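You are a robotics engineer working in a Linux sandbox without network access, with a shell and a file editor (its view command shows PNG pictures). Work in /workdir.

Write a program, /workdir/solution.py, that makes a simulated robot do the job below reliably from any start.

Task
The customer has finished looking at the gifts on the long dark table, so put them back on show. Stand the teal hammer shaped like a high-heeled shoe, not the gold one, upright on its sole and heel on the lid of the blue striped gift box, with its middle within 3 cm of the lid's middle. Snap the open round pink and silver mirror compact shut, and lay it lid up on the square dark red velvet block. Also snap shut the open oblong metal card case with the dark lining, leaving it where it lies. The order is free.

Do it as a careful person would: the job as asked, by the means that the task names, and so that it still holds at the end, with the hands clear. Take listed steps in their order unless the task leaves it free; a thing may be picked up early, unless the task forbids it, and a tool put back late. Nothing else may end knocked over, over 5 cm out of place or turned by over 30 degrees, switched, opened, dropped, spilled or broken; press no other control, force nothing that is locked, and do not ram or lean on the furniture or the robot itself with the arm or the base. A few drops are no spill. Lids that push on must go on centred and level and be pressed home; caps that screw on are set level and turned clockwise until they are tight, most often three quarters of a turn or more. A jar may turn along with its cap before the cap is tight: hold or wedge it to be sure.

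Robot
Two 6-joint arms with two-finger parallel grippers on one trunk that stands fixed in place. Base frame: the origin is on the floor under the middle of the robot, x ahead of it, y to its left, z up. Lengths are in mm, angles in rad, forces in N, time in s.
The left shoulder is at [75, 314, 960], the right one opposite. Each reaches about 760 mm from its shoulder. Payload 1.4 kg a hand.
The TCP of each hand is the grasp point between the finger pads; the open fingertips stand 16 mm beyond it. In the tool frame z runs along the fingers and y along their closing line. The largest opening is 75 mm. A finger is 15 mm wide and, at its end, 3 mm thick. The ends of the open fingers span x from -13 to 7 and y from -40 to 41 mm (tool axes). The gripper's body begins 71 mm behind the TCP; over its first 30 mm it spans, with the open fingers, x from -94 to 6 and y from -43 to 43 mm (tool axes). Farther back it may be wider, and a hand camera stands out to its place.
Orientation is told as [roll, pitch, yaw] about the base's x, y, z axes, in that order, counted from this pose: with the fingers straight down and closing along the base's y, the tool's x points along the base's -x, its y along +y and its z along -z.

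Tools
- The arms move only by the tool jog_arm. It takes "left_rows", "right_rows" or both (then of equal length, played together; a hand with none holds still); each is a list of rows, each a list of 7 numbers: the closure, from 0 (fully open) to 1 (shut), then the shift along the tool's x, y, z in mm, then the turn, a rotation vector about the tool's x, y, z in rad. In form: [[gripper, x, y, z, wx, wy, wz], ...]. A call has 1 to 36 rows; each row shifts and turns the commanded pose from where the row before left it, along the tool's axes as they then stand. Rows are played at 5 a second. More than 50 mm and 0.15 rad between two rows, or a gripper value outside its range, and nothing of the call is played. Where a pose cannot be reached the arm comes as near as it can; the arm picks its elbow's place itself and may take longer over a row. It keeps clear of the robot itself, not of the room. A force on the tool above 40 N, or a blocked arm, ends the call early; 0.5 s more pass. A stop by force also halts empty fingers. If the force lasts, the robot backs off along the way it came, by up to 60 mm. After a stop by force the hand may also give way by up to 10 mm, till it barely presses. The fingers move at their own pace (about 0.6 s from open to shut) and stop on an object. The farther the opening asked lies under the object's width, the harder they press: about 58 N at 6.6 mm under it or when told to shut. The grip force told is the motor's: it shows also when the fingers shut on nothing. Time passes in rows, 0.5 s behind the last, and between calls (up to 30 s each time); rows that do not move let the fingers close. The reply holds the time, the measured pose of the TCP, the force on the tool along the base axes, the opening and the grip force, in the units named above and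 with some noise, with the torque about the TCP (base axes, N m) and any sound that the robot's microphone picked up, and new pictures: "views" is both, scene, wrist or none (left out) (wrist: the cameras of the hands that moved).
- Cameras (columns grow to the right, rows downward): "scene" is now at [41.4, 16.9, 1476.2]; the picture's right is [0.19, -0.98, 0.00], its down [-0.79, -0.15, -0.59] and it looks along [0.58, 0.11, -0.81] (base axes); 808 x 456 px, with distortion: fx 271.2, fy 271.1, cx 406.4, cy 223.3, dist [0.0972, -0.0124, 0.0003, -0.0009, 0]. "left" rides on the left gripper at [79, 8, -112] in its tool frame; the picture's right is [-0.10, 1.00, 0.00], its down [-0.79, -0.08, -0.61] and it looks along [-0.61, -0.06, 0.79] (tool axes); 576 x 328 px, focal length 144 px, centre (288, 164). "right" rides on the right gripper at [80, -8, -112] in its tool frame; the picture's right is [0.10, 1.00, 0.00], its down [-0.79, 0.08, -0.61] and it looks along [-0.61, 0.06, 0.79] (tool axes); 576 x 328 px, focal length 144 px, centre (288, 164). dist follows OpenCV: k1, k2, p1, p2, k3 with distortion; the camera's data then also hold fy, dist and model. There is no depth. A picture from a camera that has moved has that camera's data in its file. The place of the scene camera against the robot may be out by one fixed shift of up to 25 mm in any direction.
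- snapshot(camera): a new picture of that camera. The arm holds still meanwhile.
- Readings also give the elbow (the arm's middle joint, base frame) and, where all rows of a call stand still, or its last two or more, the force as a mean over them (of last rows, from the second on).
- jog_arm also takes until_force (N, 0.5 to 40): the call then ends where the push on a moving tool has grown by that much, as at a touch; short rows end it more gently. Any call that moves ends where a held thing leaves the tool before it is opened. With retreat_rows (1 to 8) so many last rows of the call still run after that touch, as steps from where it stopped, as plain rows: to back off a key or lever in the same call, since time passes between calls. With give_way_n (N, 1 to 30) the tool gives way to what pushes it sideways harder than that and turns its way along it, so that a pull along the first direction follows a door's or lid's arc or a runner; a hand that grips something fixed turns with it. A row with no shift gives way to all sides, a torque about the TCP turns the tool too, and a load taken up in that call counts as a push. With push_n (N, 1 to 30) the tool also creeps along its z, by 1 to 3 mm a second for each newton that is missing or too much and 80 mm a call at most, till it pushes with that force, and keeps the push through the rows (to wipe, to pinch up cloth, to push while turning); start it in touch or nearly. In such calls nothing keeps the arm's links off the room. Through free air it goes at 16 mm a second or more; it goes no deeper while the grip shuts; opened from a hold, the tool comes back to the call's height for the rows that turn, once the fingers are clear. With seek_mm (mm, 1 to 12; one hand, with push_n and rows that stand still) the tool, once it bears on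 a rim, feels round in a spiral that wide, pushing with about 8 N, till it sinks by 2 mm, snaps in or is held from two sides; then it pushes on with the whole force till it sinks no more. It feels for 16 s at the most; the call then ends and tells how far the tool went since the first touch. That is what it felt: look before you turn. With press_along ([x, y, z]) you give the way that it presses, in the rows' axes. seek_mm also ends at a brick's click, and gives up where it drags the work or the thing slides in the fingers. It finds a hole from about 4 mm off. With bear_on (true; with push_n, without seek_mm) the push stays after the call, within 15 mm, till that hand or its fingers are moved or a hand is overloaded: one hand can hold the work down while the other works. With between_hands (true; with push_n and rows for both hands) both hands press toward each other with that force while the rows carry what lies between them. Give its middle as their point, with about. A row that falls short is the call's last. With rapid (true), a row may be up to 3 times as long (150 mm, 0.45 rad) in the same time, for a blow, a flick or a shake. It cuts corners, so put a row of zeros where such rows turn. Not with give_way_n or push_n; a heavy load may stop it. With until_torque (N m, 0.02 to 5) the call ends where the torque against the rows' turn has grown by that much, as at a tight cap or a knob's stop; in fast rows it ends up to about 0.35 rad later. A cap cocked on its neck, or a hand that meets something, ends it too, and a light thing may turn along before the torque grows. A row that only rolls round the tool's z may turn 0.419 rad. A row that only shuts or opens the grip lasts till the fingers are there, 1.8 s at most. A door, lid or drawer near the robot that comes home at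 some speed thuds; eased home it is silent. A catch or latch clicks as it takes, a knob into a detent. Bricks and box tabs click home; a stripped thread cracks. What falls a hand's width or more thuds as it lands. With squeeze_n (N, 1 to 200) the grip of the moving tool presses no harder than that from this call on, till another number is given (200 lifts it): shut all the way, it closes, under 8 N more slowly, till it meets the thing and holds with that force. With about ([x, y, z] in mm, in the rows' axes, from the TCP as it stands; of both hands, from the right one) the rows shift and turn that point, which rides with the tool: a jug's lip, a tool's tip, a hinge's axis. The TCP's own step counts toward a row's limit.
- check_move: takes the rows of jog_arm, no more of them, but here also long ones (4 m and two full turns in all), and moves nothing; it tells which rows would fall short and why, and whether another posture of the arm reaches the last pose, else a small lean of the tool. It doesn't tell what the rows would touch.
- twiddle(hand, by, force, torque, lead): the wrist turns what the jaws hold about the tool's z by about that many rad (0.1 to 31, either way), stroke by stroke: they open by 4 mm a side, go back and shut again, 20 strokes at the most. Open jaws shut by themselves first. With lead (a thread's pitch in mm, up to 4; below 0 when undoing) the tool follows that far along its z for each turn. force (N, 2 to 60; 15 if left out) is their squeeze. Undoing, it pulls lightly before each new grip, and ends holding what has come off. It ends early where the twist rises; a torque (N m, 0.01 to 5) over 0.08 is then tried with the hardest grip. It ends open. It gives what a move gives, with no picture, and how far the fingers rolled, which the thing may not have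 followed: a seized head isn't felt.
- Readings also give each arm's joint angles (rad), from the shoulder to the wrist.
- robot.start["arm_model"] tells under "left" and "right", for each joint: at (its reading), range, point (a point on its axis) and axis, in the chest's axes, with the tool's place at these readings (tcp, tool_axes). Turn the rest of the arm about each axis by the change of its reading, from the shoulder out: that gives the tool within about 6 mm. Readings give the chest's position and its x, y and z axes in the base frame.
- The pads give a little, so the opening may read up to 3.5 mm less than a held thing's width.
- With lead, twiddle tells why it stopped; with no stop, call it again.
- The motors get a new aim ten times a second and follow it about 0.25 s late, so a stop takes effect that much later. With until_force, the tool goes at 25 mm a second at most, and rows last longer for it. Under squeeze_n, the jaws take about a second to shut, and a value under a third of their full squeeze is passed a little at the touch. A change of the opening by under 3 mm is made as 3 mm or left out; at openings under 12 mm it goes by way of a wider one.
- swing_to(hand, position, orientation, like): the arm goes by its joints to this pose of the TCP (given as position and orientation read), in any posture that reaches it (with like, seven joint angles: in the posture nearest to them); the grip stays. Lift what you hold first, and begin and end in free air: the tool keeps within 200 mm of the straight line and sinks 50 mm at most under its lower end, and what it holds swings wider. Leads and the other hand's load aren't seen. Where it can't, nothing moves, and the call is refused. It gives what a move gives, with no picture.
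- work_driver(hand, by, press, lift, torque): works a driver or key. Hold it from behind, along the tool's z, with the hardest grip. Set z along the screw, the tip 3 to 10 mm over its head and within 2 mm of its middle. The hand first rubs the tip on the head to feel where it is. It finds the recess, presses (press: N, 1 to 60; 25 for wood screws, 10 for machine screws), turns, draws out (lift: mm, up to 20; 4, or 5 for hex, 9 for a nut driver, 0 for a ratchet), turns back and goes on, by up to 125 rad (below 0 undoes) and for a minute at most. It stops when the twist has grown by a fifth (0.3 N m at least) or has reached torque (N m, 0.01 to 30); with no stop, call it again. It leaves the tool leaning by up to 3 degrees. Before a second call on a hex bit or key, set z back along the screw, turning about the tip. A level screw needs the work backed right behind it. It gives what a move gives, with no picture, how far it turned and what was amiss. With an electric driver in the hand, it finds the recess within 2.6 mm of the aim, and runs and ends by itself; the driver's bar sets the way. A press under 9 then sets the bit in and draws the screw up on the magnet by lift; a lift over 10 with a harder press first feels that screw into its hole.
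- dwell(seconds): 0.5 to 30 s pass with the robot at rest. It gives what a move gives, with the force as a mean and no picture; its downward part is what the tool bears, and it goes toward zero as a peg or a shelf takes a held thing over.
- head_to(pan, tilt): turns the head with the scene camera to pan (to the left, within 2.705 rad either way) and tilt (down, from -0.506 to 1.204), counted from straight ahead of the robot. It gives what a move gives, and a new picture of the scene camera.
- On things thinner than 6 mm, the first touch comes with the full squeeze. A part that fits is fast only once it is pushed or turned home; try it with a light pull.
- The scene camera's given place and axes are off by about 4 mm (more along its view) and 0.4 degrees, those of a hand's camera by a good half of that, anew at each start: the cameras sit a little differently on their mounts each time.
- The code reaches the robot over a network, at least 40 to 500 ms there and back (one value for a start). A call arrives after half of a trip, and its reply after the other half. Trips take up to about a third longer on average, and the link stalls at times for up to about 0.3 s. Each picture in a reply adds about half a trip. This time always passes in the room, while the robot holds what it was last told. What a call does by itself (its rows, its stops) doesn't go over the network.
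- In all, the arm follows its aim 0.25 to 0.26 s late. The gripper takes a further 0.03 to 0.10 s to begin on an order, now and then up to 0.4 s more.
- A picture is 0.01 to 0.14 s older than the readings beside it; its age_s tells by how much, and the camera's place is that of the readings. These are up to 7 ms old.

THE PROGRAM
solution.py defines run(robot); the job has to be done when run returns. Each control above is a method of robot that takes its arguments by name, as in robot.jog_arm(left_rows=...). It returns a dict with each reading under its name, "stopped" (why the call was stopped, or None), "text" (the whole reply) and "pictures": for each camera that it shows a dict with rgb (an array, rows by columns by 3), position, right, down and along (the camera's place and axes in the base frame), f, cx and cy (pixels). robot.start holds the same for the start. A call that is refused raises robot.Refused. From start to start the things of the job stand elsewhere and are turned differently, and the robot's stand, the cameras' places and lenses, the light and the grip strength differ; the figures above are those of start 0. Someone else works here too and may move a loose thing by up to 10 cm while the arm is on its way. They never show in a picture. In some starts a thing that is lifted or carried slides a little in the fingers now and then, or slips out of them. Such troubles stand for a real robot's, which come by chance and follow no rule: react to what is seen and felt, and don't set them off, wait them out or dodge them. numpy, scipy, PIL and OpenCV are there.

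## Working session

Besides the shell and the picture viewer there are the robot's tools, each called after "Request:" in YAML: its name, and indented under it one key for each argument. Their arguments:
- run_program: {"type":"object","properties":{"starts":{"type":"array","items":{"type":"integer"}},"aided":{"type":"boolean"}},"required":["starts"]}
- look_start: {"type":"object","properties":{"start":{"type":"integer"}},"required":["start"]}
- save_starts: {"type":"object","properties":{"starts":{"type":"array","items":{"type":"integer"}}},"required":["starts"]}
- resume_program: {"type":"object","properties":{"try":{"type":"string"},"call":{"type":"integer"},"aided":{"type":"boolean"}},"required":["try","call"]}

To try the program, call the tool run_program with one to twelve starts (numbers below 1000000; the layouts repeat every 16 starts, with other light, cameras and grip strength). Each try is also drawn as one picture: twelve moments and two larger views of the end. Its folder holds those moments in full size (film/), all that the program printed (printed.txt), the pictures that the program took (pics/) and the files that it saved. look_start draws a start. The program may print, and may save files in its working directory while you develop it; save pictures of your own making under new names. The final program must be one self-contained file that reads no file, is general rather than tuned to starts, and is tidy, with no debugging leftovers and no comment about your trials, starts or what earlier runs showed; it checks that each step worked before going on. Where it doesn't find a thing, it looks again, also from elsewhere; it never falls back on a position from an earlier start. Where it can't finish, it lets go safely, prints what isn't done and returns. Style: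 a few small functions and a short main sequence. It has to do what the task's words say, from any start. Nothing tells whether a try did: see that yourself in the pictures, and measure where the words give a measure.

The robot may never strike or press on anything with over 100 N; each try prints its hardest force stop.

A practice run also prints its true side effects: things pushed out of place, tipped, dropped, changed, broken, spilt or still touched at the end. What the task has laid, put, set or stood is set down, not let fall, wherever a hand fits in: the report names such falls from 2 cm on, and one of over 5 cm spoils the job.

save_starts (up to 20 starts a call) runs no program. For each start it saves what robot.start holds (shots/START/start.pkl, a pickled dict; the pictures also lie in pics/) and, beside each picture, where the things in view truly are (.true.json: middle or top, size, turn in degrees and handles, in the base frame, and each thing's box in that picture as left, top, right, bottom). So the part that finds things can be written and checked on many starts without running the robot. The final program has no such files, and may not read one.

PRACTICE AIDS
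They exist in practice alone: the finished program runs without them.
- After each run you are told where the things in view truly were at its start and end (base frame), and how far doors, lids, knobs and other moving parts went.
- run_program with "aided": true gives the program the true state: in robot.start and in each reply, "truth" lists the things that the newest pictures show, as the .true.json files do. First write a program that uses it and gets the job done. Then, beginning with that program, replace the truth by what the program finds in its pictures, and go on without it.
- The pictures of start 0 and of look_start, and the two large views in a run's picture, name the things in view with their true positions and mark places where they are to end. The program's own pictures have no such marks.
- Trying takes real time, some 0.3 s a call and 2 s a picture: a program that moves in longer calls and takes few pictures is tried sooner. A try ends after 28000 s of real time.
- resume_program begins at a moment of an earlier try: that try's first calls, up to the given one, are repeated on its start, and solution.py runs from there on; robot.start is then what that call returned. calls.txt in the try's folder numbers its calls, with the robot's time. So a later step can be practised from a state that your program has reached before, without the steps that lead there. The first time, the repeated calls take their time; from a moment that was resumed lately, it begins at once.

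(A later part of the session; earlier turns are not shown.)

Request:
run_program:
  starts: [536,537,538,539,540,541,542,543,544,545,546,547]

```text
start 536: the program ran to its end; ended at 351 s after 172 calls; force stops 0; side effects: none; picture: runs/044_start536/film.png
truly, at the start (base frame, mm): shoe hammer middle [435.0, 381.0, 798.0], turned 0.0 degrees; stock box lid middle [540.0, 220.0, 823.0], turned -90.0 degrees; pink mirror compact lid middle [443.0, -171.0, 793.0], turned to 100.1 degrees (shut 0.0, open 115.0); mirror compact middle [436.0, -137.0, 763.0], turned -168.0 degrees; velvet plinth middle [409.0, 28.0, 775.0], turned -63.0 degrees; teal card case lid middle [380.0, 263.0, 803.0], turned to 100.0 degrees (shut 0.0, open 115.0); card case middle [380.0, 220.0, 765.0], turned -90.0 degrees; velvet corner middle [450.0, 14.0, 791.0], turned to 14.0 degrees (shut 0.0, open 26.0); stock box middle [540.0, 220.0, 794.0], turned -90.0 degrees
truly, at the end (base frame, mm): shoe hammer middle [544.0, 216.0, 871.0], turned -60.0 degrees; stock box lid middle [540.0, 220.0, 823.0], turned -90.0 degrees; pink mirror compact lid middle [405.0, 32.0, 800.0], turned to -0.0 degrees (shut 0.0, open 115.0); mirror compact middle [405.0, 32.0, 793.0], turned 170.0 degrees; velvet plinth middle [409.0, 28.0, 775.0], turned -63.0 degrees; teal card case lid middle [380.0, 219.0, 773.0], turned to -0.0 degrees (shut 0.0, open 115.0); shoe hammer middle [505.0, 590.0, 798.0], turned 0.0 degrees; order pad middle [420.0, 776.0, 766.0], turned -86.0 degrees; stock box lid middle [500.0, -476.0, 815.0], turned -89.0 degrees; stock box middle [500.0, -476.0, 790.0], turned -89.0 degrees
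truly, parts that move: pink mirror compact lid turns from 0 (shut) to 115 (open) degrees: 100.1 at the start, -0 to 100.1 on the way, -0 at the end; teal card case lid turns from 0 (shut) to 115 (open) degrees: 100 at the start, -0 to 100 on the way, -0 at the end; velvet corner turns from 0 (shut) to 26 (open) degrees: 14 at the start, 14 to 14 on the way, 14 at the end; brass tack slides from 0 (shut) to 9 (open) mm: 0 at the start, 0 to 0 on the way, 0 at the end

start 537: the program ran to its end; ended at 383 s after 174 calls; force stops 0; side effects: none; picture: runs/044_start537/film.png
truly, at the start (base frame, mm): shoe hammer middle [497.0, 245.0, 798.0], turned 0.0 degrees; stock box lid middle [590.0, 47.0, 823.0], turned -90.0 degrees; pink mirror compact lid middle [433.0, -102.0, 793.0], turned to 100.1 degrees (shut 0.0, open 115.0); mirror compact middle [419.0, -134.0, 763.0], turned -24.0 degrees; velvet plinth middle [569.0, -179.0, 775.0], turned 51.0 degrees; teal card case lid middle [430.0, 90.0, 803.0], turned to 100.0 degrees (shut 0.0, open 115.0); card case middle [430.0, 47.0, 765.0], turned -90.0 degrees; velvet corner middle [565.0, -136.0, 791.0], turned to 14.0 degrees (shut 0.0, open 26.0); shoe hammer middle [555.0, 417.0, 798.0], turned 0.0 degrees; stock box middle [590.0, 47.0, 794.0], turned -90.0 degrees
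truly, at the end (base frame, mm): shoe hammer middle [599.0, 38.0, 871.0], turned -56.0 degrees; stock box lid middle [590.0, 47.0, 823.0], turned -90.0 degrees; pink mirror compact lid middle [571.0, -191.0, 800.0], turned to -0.0 degrees (shut 0.0, open 115.0); mirror compact middle [571.0, -191.0, 793.0], turned -6.0 degrees; velvet plinth middle [569.0, -179.0, 775.0], turned 51.0 degrees; teal card case lid middle [430.0, 47.0, 773.0], turned to -0.0 degrees (shut 0.0, open 115.0)
truly, parts that move: pink mirror compact lid turns from 0 (shut) to 115 (open) degrees: 100.1 at the start, -0 to 100.1 on the way, -0 at the end; teal card case lid turns from 0 (shut) to 115 (open) degrees: 100 at the start, -0 to 100 on the way, -0 at the end; velvet corner turns from 0 (shut) to 26 (open) degrees: 14 at the start, 14 to 14 on the way, 14 at the end; brass tack slides from 0 (shut) to 9 (open) mm: 0 at the start, 0 to 0 on the way, 0 at the end

start 538: the program ran to its end; ended at 414 s after 182 calls; force stops 0; side effects: none; picture: runs/044_start538/film.png
truly, at the start (base frame, mm): shoe hammer middle [568.0, 239.0, 798.0], turned 0.0 degrees; stock box lid middle [590.0, 17.0, 823.0], turned -90.0 degrees; pink mirror compact lid middle [462.0, -101.0, 793.0], turned to 100.1 degrees (shut 0.0, open 115.0); mirror compact middle [495.0, -114.0, 763.0], turned 68.0 degrees; velvet plinth middle [590.0, -288.0, 775.0], turned 70.0 degrees; teal card case lid middle [430.0, 60.0, 803.0], turned to 100.0 degrees (shut 0.0, open 115.0); card case middle [430.0, 17.0, 765.0], turned -90.0 degrees; shoe hammer middle [555.0, 387.0, 798.0], turned 0.0 degrees; velvet corner middle [572.0, -249.0, 791.0], turned to 14.0 degrees (shut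 0.0, open 26.0); stock box middle [590.0, 17.0, 794.0], turned -90.0 degrees
truly, at the end (base frame, mm): shoe hammer middle [594.0, 11.0, 871.0], turned -50.0 degrees; stock box lid middle [590.0, 17.0, 823.0], turned -90.0 degrees; pink mirror compact lid middle [589.0, -295.0, 800.0], turned to -0.0 degrees (shut 0.0, open 115.0); mirror compact middle [588.0, -295.0, 793.0], turned 28.0 degrees; velvet plinth middle [590.0, -288.0, 775.0], turned 70.0 degrees; teal card case lid middle [430.0, 17.0, 773.0], turned to -0.0 degrees (shut 0.0, open 115.0)
truly, parts that move: pink mirror compact lid turns from 0 (shut) to 115 (open) degrees: 100.1 at the start, -0 to 100.1 on the way, -0 at the end; teal card case lid turns from 0 (shut) to 115 (open) degrees: 100 at the start, -0 to 100 on the way, -0 at the end; velvet corner turns from 0 (shut) to 26 (open) degrees: 14 at the start, 14 to 14 on the way, 14 at the end; brass tack slides from 0 (shut) to 9 (open) mm: 0 at the start, 0 to 0 on the way, 0 at the end
Setback with the hammer: the hammer isn't where it was.

start 539: the program ran to its end; ended at 390 s after 163 calls; force stops 0; side effects: none; picture: runs/044_start539/film.png
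truly, at the start (base frame, mm): shoe hammer middle [541.0, 379.0, 798.0], turned 0.0 degrees; stock box lid middle [678.0, 80.0, 823.0], turned -90.0 degrees; pink mirror compact lid middle [618.0, -178.0, 793.0], turned to 100.1 degrees (shut 0.0, open 115.0); mirror compact middle [603.0, -146.0, 763.0], turned -155.0 degrees; velvet plinth middle [687.0, -290.0, 775.0], turned 52.0 degrees; teal card case lid middle [518.0, 123.0, 803.0], turned to 100.0 degrees (shut 0.0, open 115.0); card case middle [518.0, 80.0, 765.0], turned -90.0 degrees; stock box middle [678.0, 80.0, 794.0], turned -90.0 degrees; velvet corner middle [682.0, -247.0, 791.0], turned to 14.0 degrees (shut 0.0, open 26.0)
truly, at the end (base frame, mm): shoe hammer middle [679.0, 77.0, 871.0], turned -56.0 degrees; stock box lid middle [678.0, 80.0, 823.0], turned -90.0 degrees; pink mirror compact lid middle [684.0, -300.0, 800.0], turned to 0.0 degrees (shut 0.0, open 115.0); mirror compact middle [684.0, -300.0, 793.0], turned 102.0 degrees; velvet plinth middle [687.0, -290.0, 775.0], turned 52.0 degrees; teal card case lid middle [519.0, 77.0, 773.0], turned to -0.0 degrees (shut 0.0, open 115.0); order pad middle [470.0, 726.0, 766.0], turned -86.0 degrees; stock box lid middle [550.0, -526.0, 815.0], turned -89.0 degrees
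truly, parts that move: pink mirror compact lid turns from 0 (shut) to 115 (open) degrees: 100.1 at the start, -0 to 100.1 on the way, 0 at the end; teal card case lid turns from 0 (shut) to 115 (open) degrees: 100 at the start, -0 to 100 on the way, -0 at the end; velvet corner turns from 0 (shut) to 26 (open) degrees: 14 at the start, 14 to 14 on the way, 14 at the end; brass tack slides from 0 (shut) to 9 (open) mm: 0 at the start, 0 to 0 on the way, 0 at the end

start 540: the program ran to its end; ended at 757 s after 343 calls; force stops 0; side effects: none; picture: runs/044_start540/film.png
truly, at the start (base frame, mm): shoe hammer middle [522.0, 268.0, 798.0], turned 0.0 degrees; stock box lid middle [590.0, 89.0, 823.0], turned -90.0 degrees; pink mirror compact lid middle [380.0, -253.0, 793.0], turned to 100.1 degrees (shut 0.0, open 115.0); mirror compact middle [415.0, -247.0, 763.0], turned 99.0 degrees; velvet plinth middle [461.0, -116.0, 775.0], turned 11.0 degrees; teal card case lid middle [430.0, 132.0, 803.0], turned to 100.0 degrees (shut 0.0, open 115.0); velvet corner middle [486.0, -80.0, 791.0], turned to 14.0 degrees (shut 0.0, open 26.0); shoe hammer middle [555.0, 459.0, 798.0], turned 0.0 degrees; card case middle [430.0, 89.0, 765.0], turned -90.0 degrees; stock box lid middle [550.0, -476.0, 815.0], turned -89.0 degrees; stock box middle [590.0, 89.0, 794.0], turned -90.0 degrees
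truly, at the end (base frame, mm): shoe hammer middle [598.0, 76.0, 871.0], turned 73.0 degrees; stock box lid middle [591.0, 74.0, 823.0], turned -86.0 degrees; pink mirror compact lid middle [454.0, -123.0, 800.0], turned to -0.0 degrees (shut 0.0, open 115.0); mirror compact middle [454.0, -123.0, 793.0], turned 114.0 degrees; velvet plinth middle [461.0, -116.0, 775.0], turned 11.0 degrees; teal card case lid middle [430.0, 89.0, 773.0], turned to -0.0 degrees (shut 0.0, open 115.0); order pad middle [470.0, 776.0, 766.0], turned -86.0 degrees; shoe hammer middle [555.0, 459.0, 798.0], turned 0.0 degrees
truly, parts that move: pink mirror compact lid turns from 0 (shut) to 115 (open) degrees: 100.1 at the start, -0 to 100.1 on the way, -0 at the end; teal card case lid turns from 0 (shut) to 115 (open) degrees: 100 at the start, -0 to 100 on the way, -0 at the end; velvet corner turns from 0 (shut) to 26 (open) degrees: 14 at the start, 13.9 to 14 on the way, 13.9 at the end; brass tack slides from 0 (shut) to 9 (open) mm: 0 at the start, 0 to 0 on the way, 0 at the end
Setback with the hammer: it slipped out of the fingers.
Setback with the hammer: the hand can't get there.
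Setback with the hammer: it slipped out of the fingers.

start 541: the program ran to its end; ended at 392 s after 178 calls; force stops 0; side effects: none; picture: runs/044_start541/film.png
truly, at the start (base frame, mm): shoe hammer middle [573.0, 205.0, 798.0], turned 0.0 degrees; stock box lid middle [723.0, 80.0, 823.0], turned -90.0 degrees; pink mirror compact lid middle [629.0, -27.0, 793.0], turned to 100.1 degrees (shut 0.0, open 115.0); mirror compact middle [594.0, -30.0, 763.0], turned -85.0 degrees; velvet plinth middle [698.0, -154.0, 775.0], turned 101.0 degrees; teal card case lid middle [563.0, 123.0, 803.0], turned to 100.0 degrees (shut 0.0, open 115.0); card case middle [563.0, 80.0, 765.0], turned -90.0 degrees; velvet corner middle [662.0, -130.0, 791.0], turned to 14.0 degrees (shut 0.0, open 26.0)
truly, at the end (base frame, mm): shoe hammer middle [727.0, 77.0, 871.0], turned -46.0 degrees; stock box lid middle [723.0, 80.0, 823.0], turned -90.0 degrees; pink mirror compact lid middle [691.0, -164.0, 800.0], turned to -0.0 degrees (shut 0.0, open 115.0); velvet plinth middle [698.0, -154.0, 775.0], turned 101.0 degrees; teal card case lid middle [564.0, 77.0, 773.0], turned to -0.0 degrees (shut 0.0, open 115.0)
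truly, parts that move: pink mirror compact lid turns from 0 (shut) to 115 (open) degrees: 100.1 at the start, -0 to 100.1 on the way, -0 at the end; teal card case lid turns from 0 (shut) to 115 (open) degrees: 100 at the start, -0 to 100 on the way, -0 at the end; velvet corner turns from 0 (shut) to 26 (open) degrees: 14 at the start, 14 to 14 on the way, 14 at the end; brass tack slides from 0 (shut) to 9 (open) mm: 0 at the start, 0 to 0 on the way, 0 at the end

start 542: the program ran to its end; ended at 361 s after 175 calls; force stops 0; side effects: none; picture: runs/044_start542/film.png
truly, at the start (base frame, mm): shoe hammer middle [618.0, 253.0, 798.0], turned 0.0 degrees; stock box lid middle [590.0, 91.0, 823.0], turned -90.0 degrees; pink mirror compact lid middle [465.0, -46.0, 793.0], turned to 100.1 degrees (shut 0.0, open 115.0); mirror compact middle [463.0, -11.0, 763.0], turned -177.0 degrees; velvet plinth middle [586.0, -113.0, 775.0], turned -167.0 degrees; teal card case lid middle [430.0, 134.0, 803.0], turned to 100.0 degrees (shut 0.0, open 115.0); velvet corner middle [563.0, -150.0, 791.0], turned to 14.0 degrees (shut 0.0, open 26.0); shoe hammer middle [555.0, 461.0, 798.0], turned 0.0 degrees; card case middle [430.0, 91.0, 765.0], turned -90.0 degrees; stock box middle [590.0, 91.0, 794.0], turned -90.0 degrees; order pad middle [470.0, 776.0, 766.0], turned -86.0 degrees
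truly, at the end (base frame, mm): shoe hammer middle [596.0, 82.0, 871.0], turned -56.0 degrees; stock box lid middle [590.0, 91.0, 823.0], turned -90.0 degrees; pink mirror compact lid middle [591.0, -106.0, 800.0], turned to -0.0 degrees (shut 0.0, open 115.0); mirror compact middle [590.0, -106.0, 793.0], turned 129.0 degrees; velvet plinth middle [586.0, -113.0, 775.0], turned -167.0 degrees; teal card case lid middle [430.0, 91.0, 773.0], turned to -0.0 degrees (shut 0.0, open 115.0); order pad middle [470.0, 776.0, 766.0], turned -86.0 degrees
truly, parts that move: pink mirror compact lid turns from 0 (shut) to 115 (open) degrees: 100.1 at the start, -0 to 100.1 on the way, -0 at the end; teal card case lid turns from 0 (shut) to 115 (open) degrees: 100 at the start, -0 to 100 on the way, -0 at the end; velvet corner turns from 0 (shut) to 26 (open) degrees: 14 at the start, 14 to 14 on the way, 14 at the end; brass tack slides from 0 (shut) to 9 (open) mm: 0 at the start, 0 to 0 on the way, 0 at the end

start 543: the program ran to its end; ended at 366 s after 175 calls; force stops 0; side effects: none; picture: runs/044_start543/film.png
truly, at the start (base frame, mm): shoe hammer middle [454.0, 485.0, 798.0], turned 0.0 degrees; stock box lid middle [540.0, 201.0, 823.0], turned -90.0 degrees; pink mirror compact lid middle [441.0, 35.0, 793.0], turned to 100.1 degrees (shut 0.0, open 115.0); mirror compact middle [465.0, 10.0, 763.0], turned 44.0 degrees; velvet plinth middle [627.0, 36.0, 775.0], turned 40.0 degrees; teal card case lid middle [380.0, 244.0, 803.0], turned to 100.0 degrees (shut 0.0, open 115.0); card case middle [380.0, 201.0, 765.0], turned -90.0 degrees; stock box middle [540.0, 201.0, 794.0], turned -90.0 degrees; velvet corner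 middle [631.0, 79.0, 791.0], turned to 14.0 degrees (shut 0.0, open 26.0); shoe hammer middle [505.0, 571.0, 798.0], turned 0.0 degrees
truly, at the end (base frame, mm): shoe hammer middle [551.0, 196.0, 871.0], turned -65.0 degrees; stock box lid middle [541.0, 201.0, 823.0], turned -90.0 degrees; pink mirror compact lid middle [628.0, 31.0, 800.0], turned to -0.0 degrees (shut 0.0, open 115.0); mirror compact middle [628.0, 31.0, 793.0], turned 65.0 degrees; velvet plinth middle [627.0, 36.0, 775.0], turned 40.0 degrees; teal card case lid middle [380.0, 200.0, 773.0], turned to -0.0 degrees (shut 0.0, open 115.0); shoe hammer middle [505.0, 571.0, 798.0], turned 0.0 degrees; order pad middle [420.0, 776.0, 766.0], turned -86.0 degrees; stock box lid middle [500.0, -476.0, 815.0], turned -89.0 degrees; stock box middle [500.0, -476.0, 790.0], turned -89.0 degrees
truly, parts that move: pink mirror compact lid turns from 0 (shut) to 115 (open) degrees: 100.1 at the start, -0 to 100.1 on the way, -0 at the end; teal card case lid turns from 0 (shut) to 115 (open) degrees: 100 at the start, -0 to 100 on the way, -0 at the end; velvet corner turns from 0 (shut) to 26 (open) degrees: 14 at the start, 13.9 to 14 on the way, 13.9 at the end; brass tack slides from 0 (shut) to 9 (open) mm: 0 at the start, 0 to 0 on the way, 0 at the end

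start 544: the program ran to its end; ended at 377 s after 175 calls; force stops 0; side effects: none; picture: runs/044_start544/film.png
truly, at the start (base frame, mm): shoe hammer middle [522.0, 503.0, 798.0], turned 0.0 degrees; stock box lid middle [540.0, 202.0, 823.0], turned -90.0 degrees; pink mirror compact lid middle [453.0, -72.0, 793.0], turned to 100.1 degrees (shut 0.0, open 115.0); mirror compact middle [442.0, -105.0, 763.0], turned -19.0 degrees; velvet plinth middle [601.0, -16.0, 775.0], turned -152.0 degrees; teal card case lid middle [380.0, 245.0, 803.0], turned to 100.0 degrees (shut 0.0, open 115.0); shoe hammer middle [505.0, 572.0, 798.0], turned 0.0 degrees; card case middle [380.0, 202.0, 765.0], turned -90.0 degrees; order pad middle [420.0, 726.0, 766.0], turned -86.0 degrees; velvet corner middle [589.0, -58.0, 791.0], turned to 14.0 degrees (shut 0.0, open 26.0); stock box middle [540.0, 202.0, 794.0], turned -90.0 degrees
truly, at the end (base frame, mm): shoe hammer middle [542.0, 197.0, 871.0], turned -66.0 degrees; stock box lid middle [540.0, 202.0, 823.0], turned -90.0 degrees; pink mirror compact lid middle [601.0, -10.0, 800.0], turned to -0.0 degrees (shut 0.0, open 115.0); mirror compact middle [601.0, -9.0, 793.0], turned -12.0 degrees; velvet plinth middle [601.0, -16.0, 775.0], turned -151.0 degrees; teal card case lid middle [380.0, 201.0, 773.0], turned to -0.0 degrees (shut 0.0, open 115.0); shoe hammer middle [505.0, 572.0, 798.0], turned 0.0 degrees; order pad middle [420.0, 726.0, 766.0], turned -86.0 degrees; stock box lid middle [500.0, -526.0, 815.0], turned -89.0 degrees; stock box middle [500.0, -526.0, 790.0], turned -89.0 degrees
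truly, parts that move: pink mirror compact lid turns from 0 (shut) to 115 (open) degrees: 100.1 at the start, -0 to 100.1 on the way, -0 at the end; teal card case lid turns from 0 (shut) to 115 (open) degrees: 100 at the start, -0 to 100 on the way, -0 at the end; velvet corner turns from 0 (shut) to 26 (open) degrees: 14 at the start, 14 to 14 on the way, 14 at the end; brass tack slides from 0 (shut) to 9 (open) mm: 0 at the start, 0 to 0 on the way, 0 at the end

start 545: the program ran to its end; ended at 359 s after 169 calls; force stops 0; side effects: none; picture: runs/044_start545/film.png
truly, at the start (base frame, mm): shoe hammer middle [414.0, 474.0, 798.0], turned 0.0 degrees; stock box lid middle [540.0, 183.0, 823.0], turned -90.0 degrees; pink mirror compact lid middle [438.0, -18.0, 793.0], turned to 100.1 degrees (shut 0.0, open 115.0); mirror compact middle [429.0, -52.0, 763.0], turned -14.0 degrees; velvet plinth middle [541.0, -115.0, 775.0], turned -160.0 degrees; teal card case lid middle [380.0, 226.0, 803.0], turned to 100.0 degrees (shut 0.0, open 115.0); card case middle [380.0, 183.0, 765.0], turned -90.0 degrees; stock box middle [540.0, 183.0, 794.0], turned -90.0 degrees; velvet corner middle [523.0, -155.0, 791.0], turned to 14.0 degrees (shut 0.0, open 26.0)
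truly, at the end (base frame, mm): shoe hammer middle [545.0, 175.0, 871.0], turned -65.0 degrees; stock box lid middle [540.0, 183.0, 823.0], turned -90.0 degrees; pink mirror compact lid middle [545.0, -108.0, 800.0], turned to -0.0 degrees (shut 0.0, open 115.0); mirror compact middle [545.0, -108.0, 793.0], turned -22.0 degrees; velvet plinth middle [541.0, -115.0, 775.0], turned -160.0 degrees; teal card case lid middle [380.0, 182.0, 773.0], turned to -0.0 degrees (shut 0.0, open 115.0); order pad middle [420.0, 726.0, 766.0], turned -86.0 degrees; shoe hammer middle [505.0, 553.0, 798.0], turned 0.0 degrees; stock box lid middle [500.0, -526.0, 815.0], turned -89.0 degrees; stock box middle [500.0, -526.0, 790.0], turned -89.0 degrees
truly, parts that move: pink mirror compact lid turns from 0 (shut) to 115 (open) degrees: 100.1 at the start, -0 to 100.1 on the way, -0 at the end; teal card case lid turns from 0 (shut) to 115 (open) degrees: 100 at the start, -0 to 100 on the way, -0 at the end; velvet corner turns from 0 (shut) to 26 (open) degrees: 14 at the start, 13.9 to 14 on the way, 13.9 at the end; brass tack slides from 0 (shut) to 9 (open) mm: 0 at the start, 0 to 0 on the way, 0 at the end

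start 546: the program ran to its end; ended at 360 s after 169 calls; force stops 0; side effects: none; picture: runs/044_start546/film.png
truly, at the start (base frame, mm): shoe hammer middle [572.0, 263.0, 798.0], turned 0.0 degrees; stock box lid middle [612.0, 80.0, 823.0], turned -90.0 degrees; pink mirror compact lid middle [396.0, -294.0, 793.0], turned to 100.1 degrees (shut 0.0, open 115.0); mirror compact middle [426.0, -276.0, 763.0], turned 120.0 degrees; velvet plinth middle [593.0, -186.0, 775.0], turned 154.0 degrees; teal card case lid middle [452.0, 123.0, 803.0], turned to 100.0 degrees (shut 0.0, open 115.0); velvet corner middle [552.0, -200.0, 791.0], turned to 14.0 degrees (shut 0.0, open 26.0); shoe hammer middle [577.0, 450.0, 798.0], turned 0.0 degrees; order pad middle [420.0, 726.0, 766.0], turned -86.0 degrees; stock box lid middle [500.0, -526.0, 815.0], turned -89.0 degrees; card case middle [452.0, 80.0, 765.0], turned -90.0 degrees; stock box middle [500.0, -526.0, 790.0], turned -89.0 degrees
truly, at the end (base frame, mm): shoe hammer middle [622.0, 73.0, 871.0], turned -55.0 degrees; stock box lid middle [612.0, 80.0, 823.0], turned -90.0 degrees; pink mirror compact lid middle [602.0, -181.0, 800.0], turned to -0.0 degrees (shut 0.0, open 115.0); mirror compact middle [602.0, -181.0, 793.0], turned 128.0 degrees; velvet plinth middle [593.0, -186.0, 775.0], turned 154.0 degrees; teal card case lid middle [452.0, 80.0, 773.0], turned to -0.0 degrees (shut 0.0, open 115.0); order pad middle [420.0, 726.0, 766.0], turned -86.0 degrees; stock box lid middle [500.0, -526.0, 815.0], turned -89.0 degrees; stock box middle [500.0, -526.0, 790.0], turned -89.0 degrees
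truly, parts that move: pink mirror compact lid turns from 0 (shut) to 115 (open) degrees: 100.1 at the start, -0 to 100.1 on the way, -0 at the end; teal card case lid turns from 0 (shut) to 115 (open) degrees: 100 at the start, -0 to 100 on the way, -0 at the end; velvet corner turns from 0 (shut) to 26 (open) degrees: 14 at the start, 14 to 14 on the way, 14 at the end; brass tack slides from 0 (shut) to 9 (open) mm: 0 at the start, 0 to 0 on the way, 0 at the end

start 547: the program ran to its end; ended at 413 s after 175 calls; force stops 0; side effects: none; picture: runs/044_start547/film.png
truly, at the start (base frame, mm): shoe hammer middle [686.0, 121.0, 798.0], turned 0.0 degrees; stock box lid middle [640.0, -66.0, 823.0], turned -90.0 degrees; pink mirror compact lid middle [546.0, -388.0, 793.0], turned to 100.1 degrees (shut 0.0, open 115.0); mirror compact middle [513.0, -378.0, 763.0], turned -107.0 degrees; velvet plinth middle [714.0, -361.0, 775.0], turned 146.0 degrees; teal card case lid middle [480.0, -23.0, 803.0], turned to 100.0 degrees (shut 0.0, open 115.0); shoe hammer middle [605.0, 304.0, 798.0], turned 0.0 degrees; card case middle [480.0, -66.0, 765.0], turned -90.0 degrees; stock box lid middle [600.0, -526.0, 815.0], turned -89.0 degrees
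truly, at the end (base frame, mm): shoe hammer middle [650.0, -75.0, 871.0], turned -55.0 degrees; stock box lid middle [640.0, -66.0, 823.0], turned -90.0 degrees; pink mirror compact lid middle [724.0, -362.0, 800.0], turned to -0.0 degrees (shut 0.0, open 115.0); velvet plinth middle [714.0, -361.0, 775.0], turned 146.0 degrees; teal card case lid middle [481.0, -67.0, 773.0], turned to -0.0 degrees (shut 0.0, open 115.0)
truly, parts that move: pink mirror compact lid turns from 0 (shut) to 115 (open) degrees: 100.1 at the start, -0 to 100.1 on the way, -0 at the end; teal card case lid turns from 0 (shut) to 115 (open) degrees: 100 at the start, -0 to 100 on the way, -0 at the end; velvet corner turns from 0 (shut) to 26 (open) degrees: 14 at the start, 13.9 to 14 on the way, 13.9 at the end; brass tack slides from 0 (shut) to 9 (open) mm: 0 at the start, 0 to 0 on the way, 0 at the end
```

```bash
cd /workdir; cmp solution.py dev_ctx9/solution_044.py && echo same; wc -l solution.py; ls runs | tail -15; cat runs/044_start540/printed.txt
```

```text
same
1201 solution.py
043_start461
043_start477
043_start525
044_start536
044_start537
044_start538
044_start539
044_start540
044_start541
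044_start542
044_start543
044_start544
044_start545
044_start546
044_start547
Setback with the hammer: it slipped out of the fingers.
Setback with the hammer: the hand can't get there.
Setback with the hammer: it slipped out of the fingers.
```

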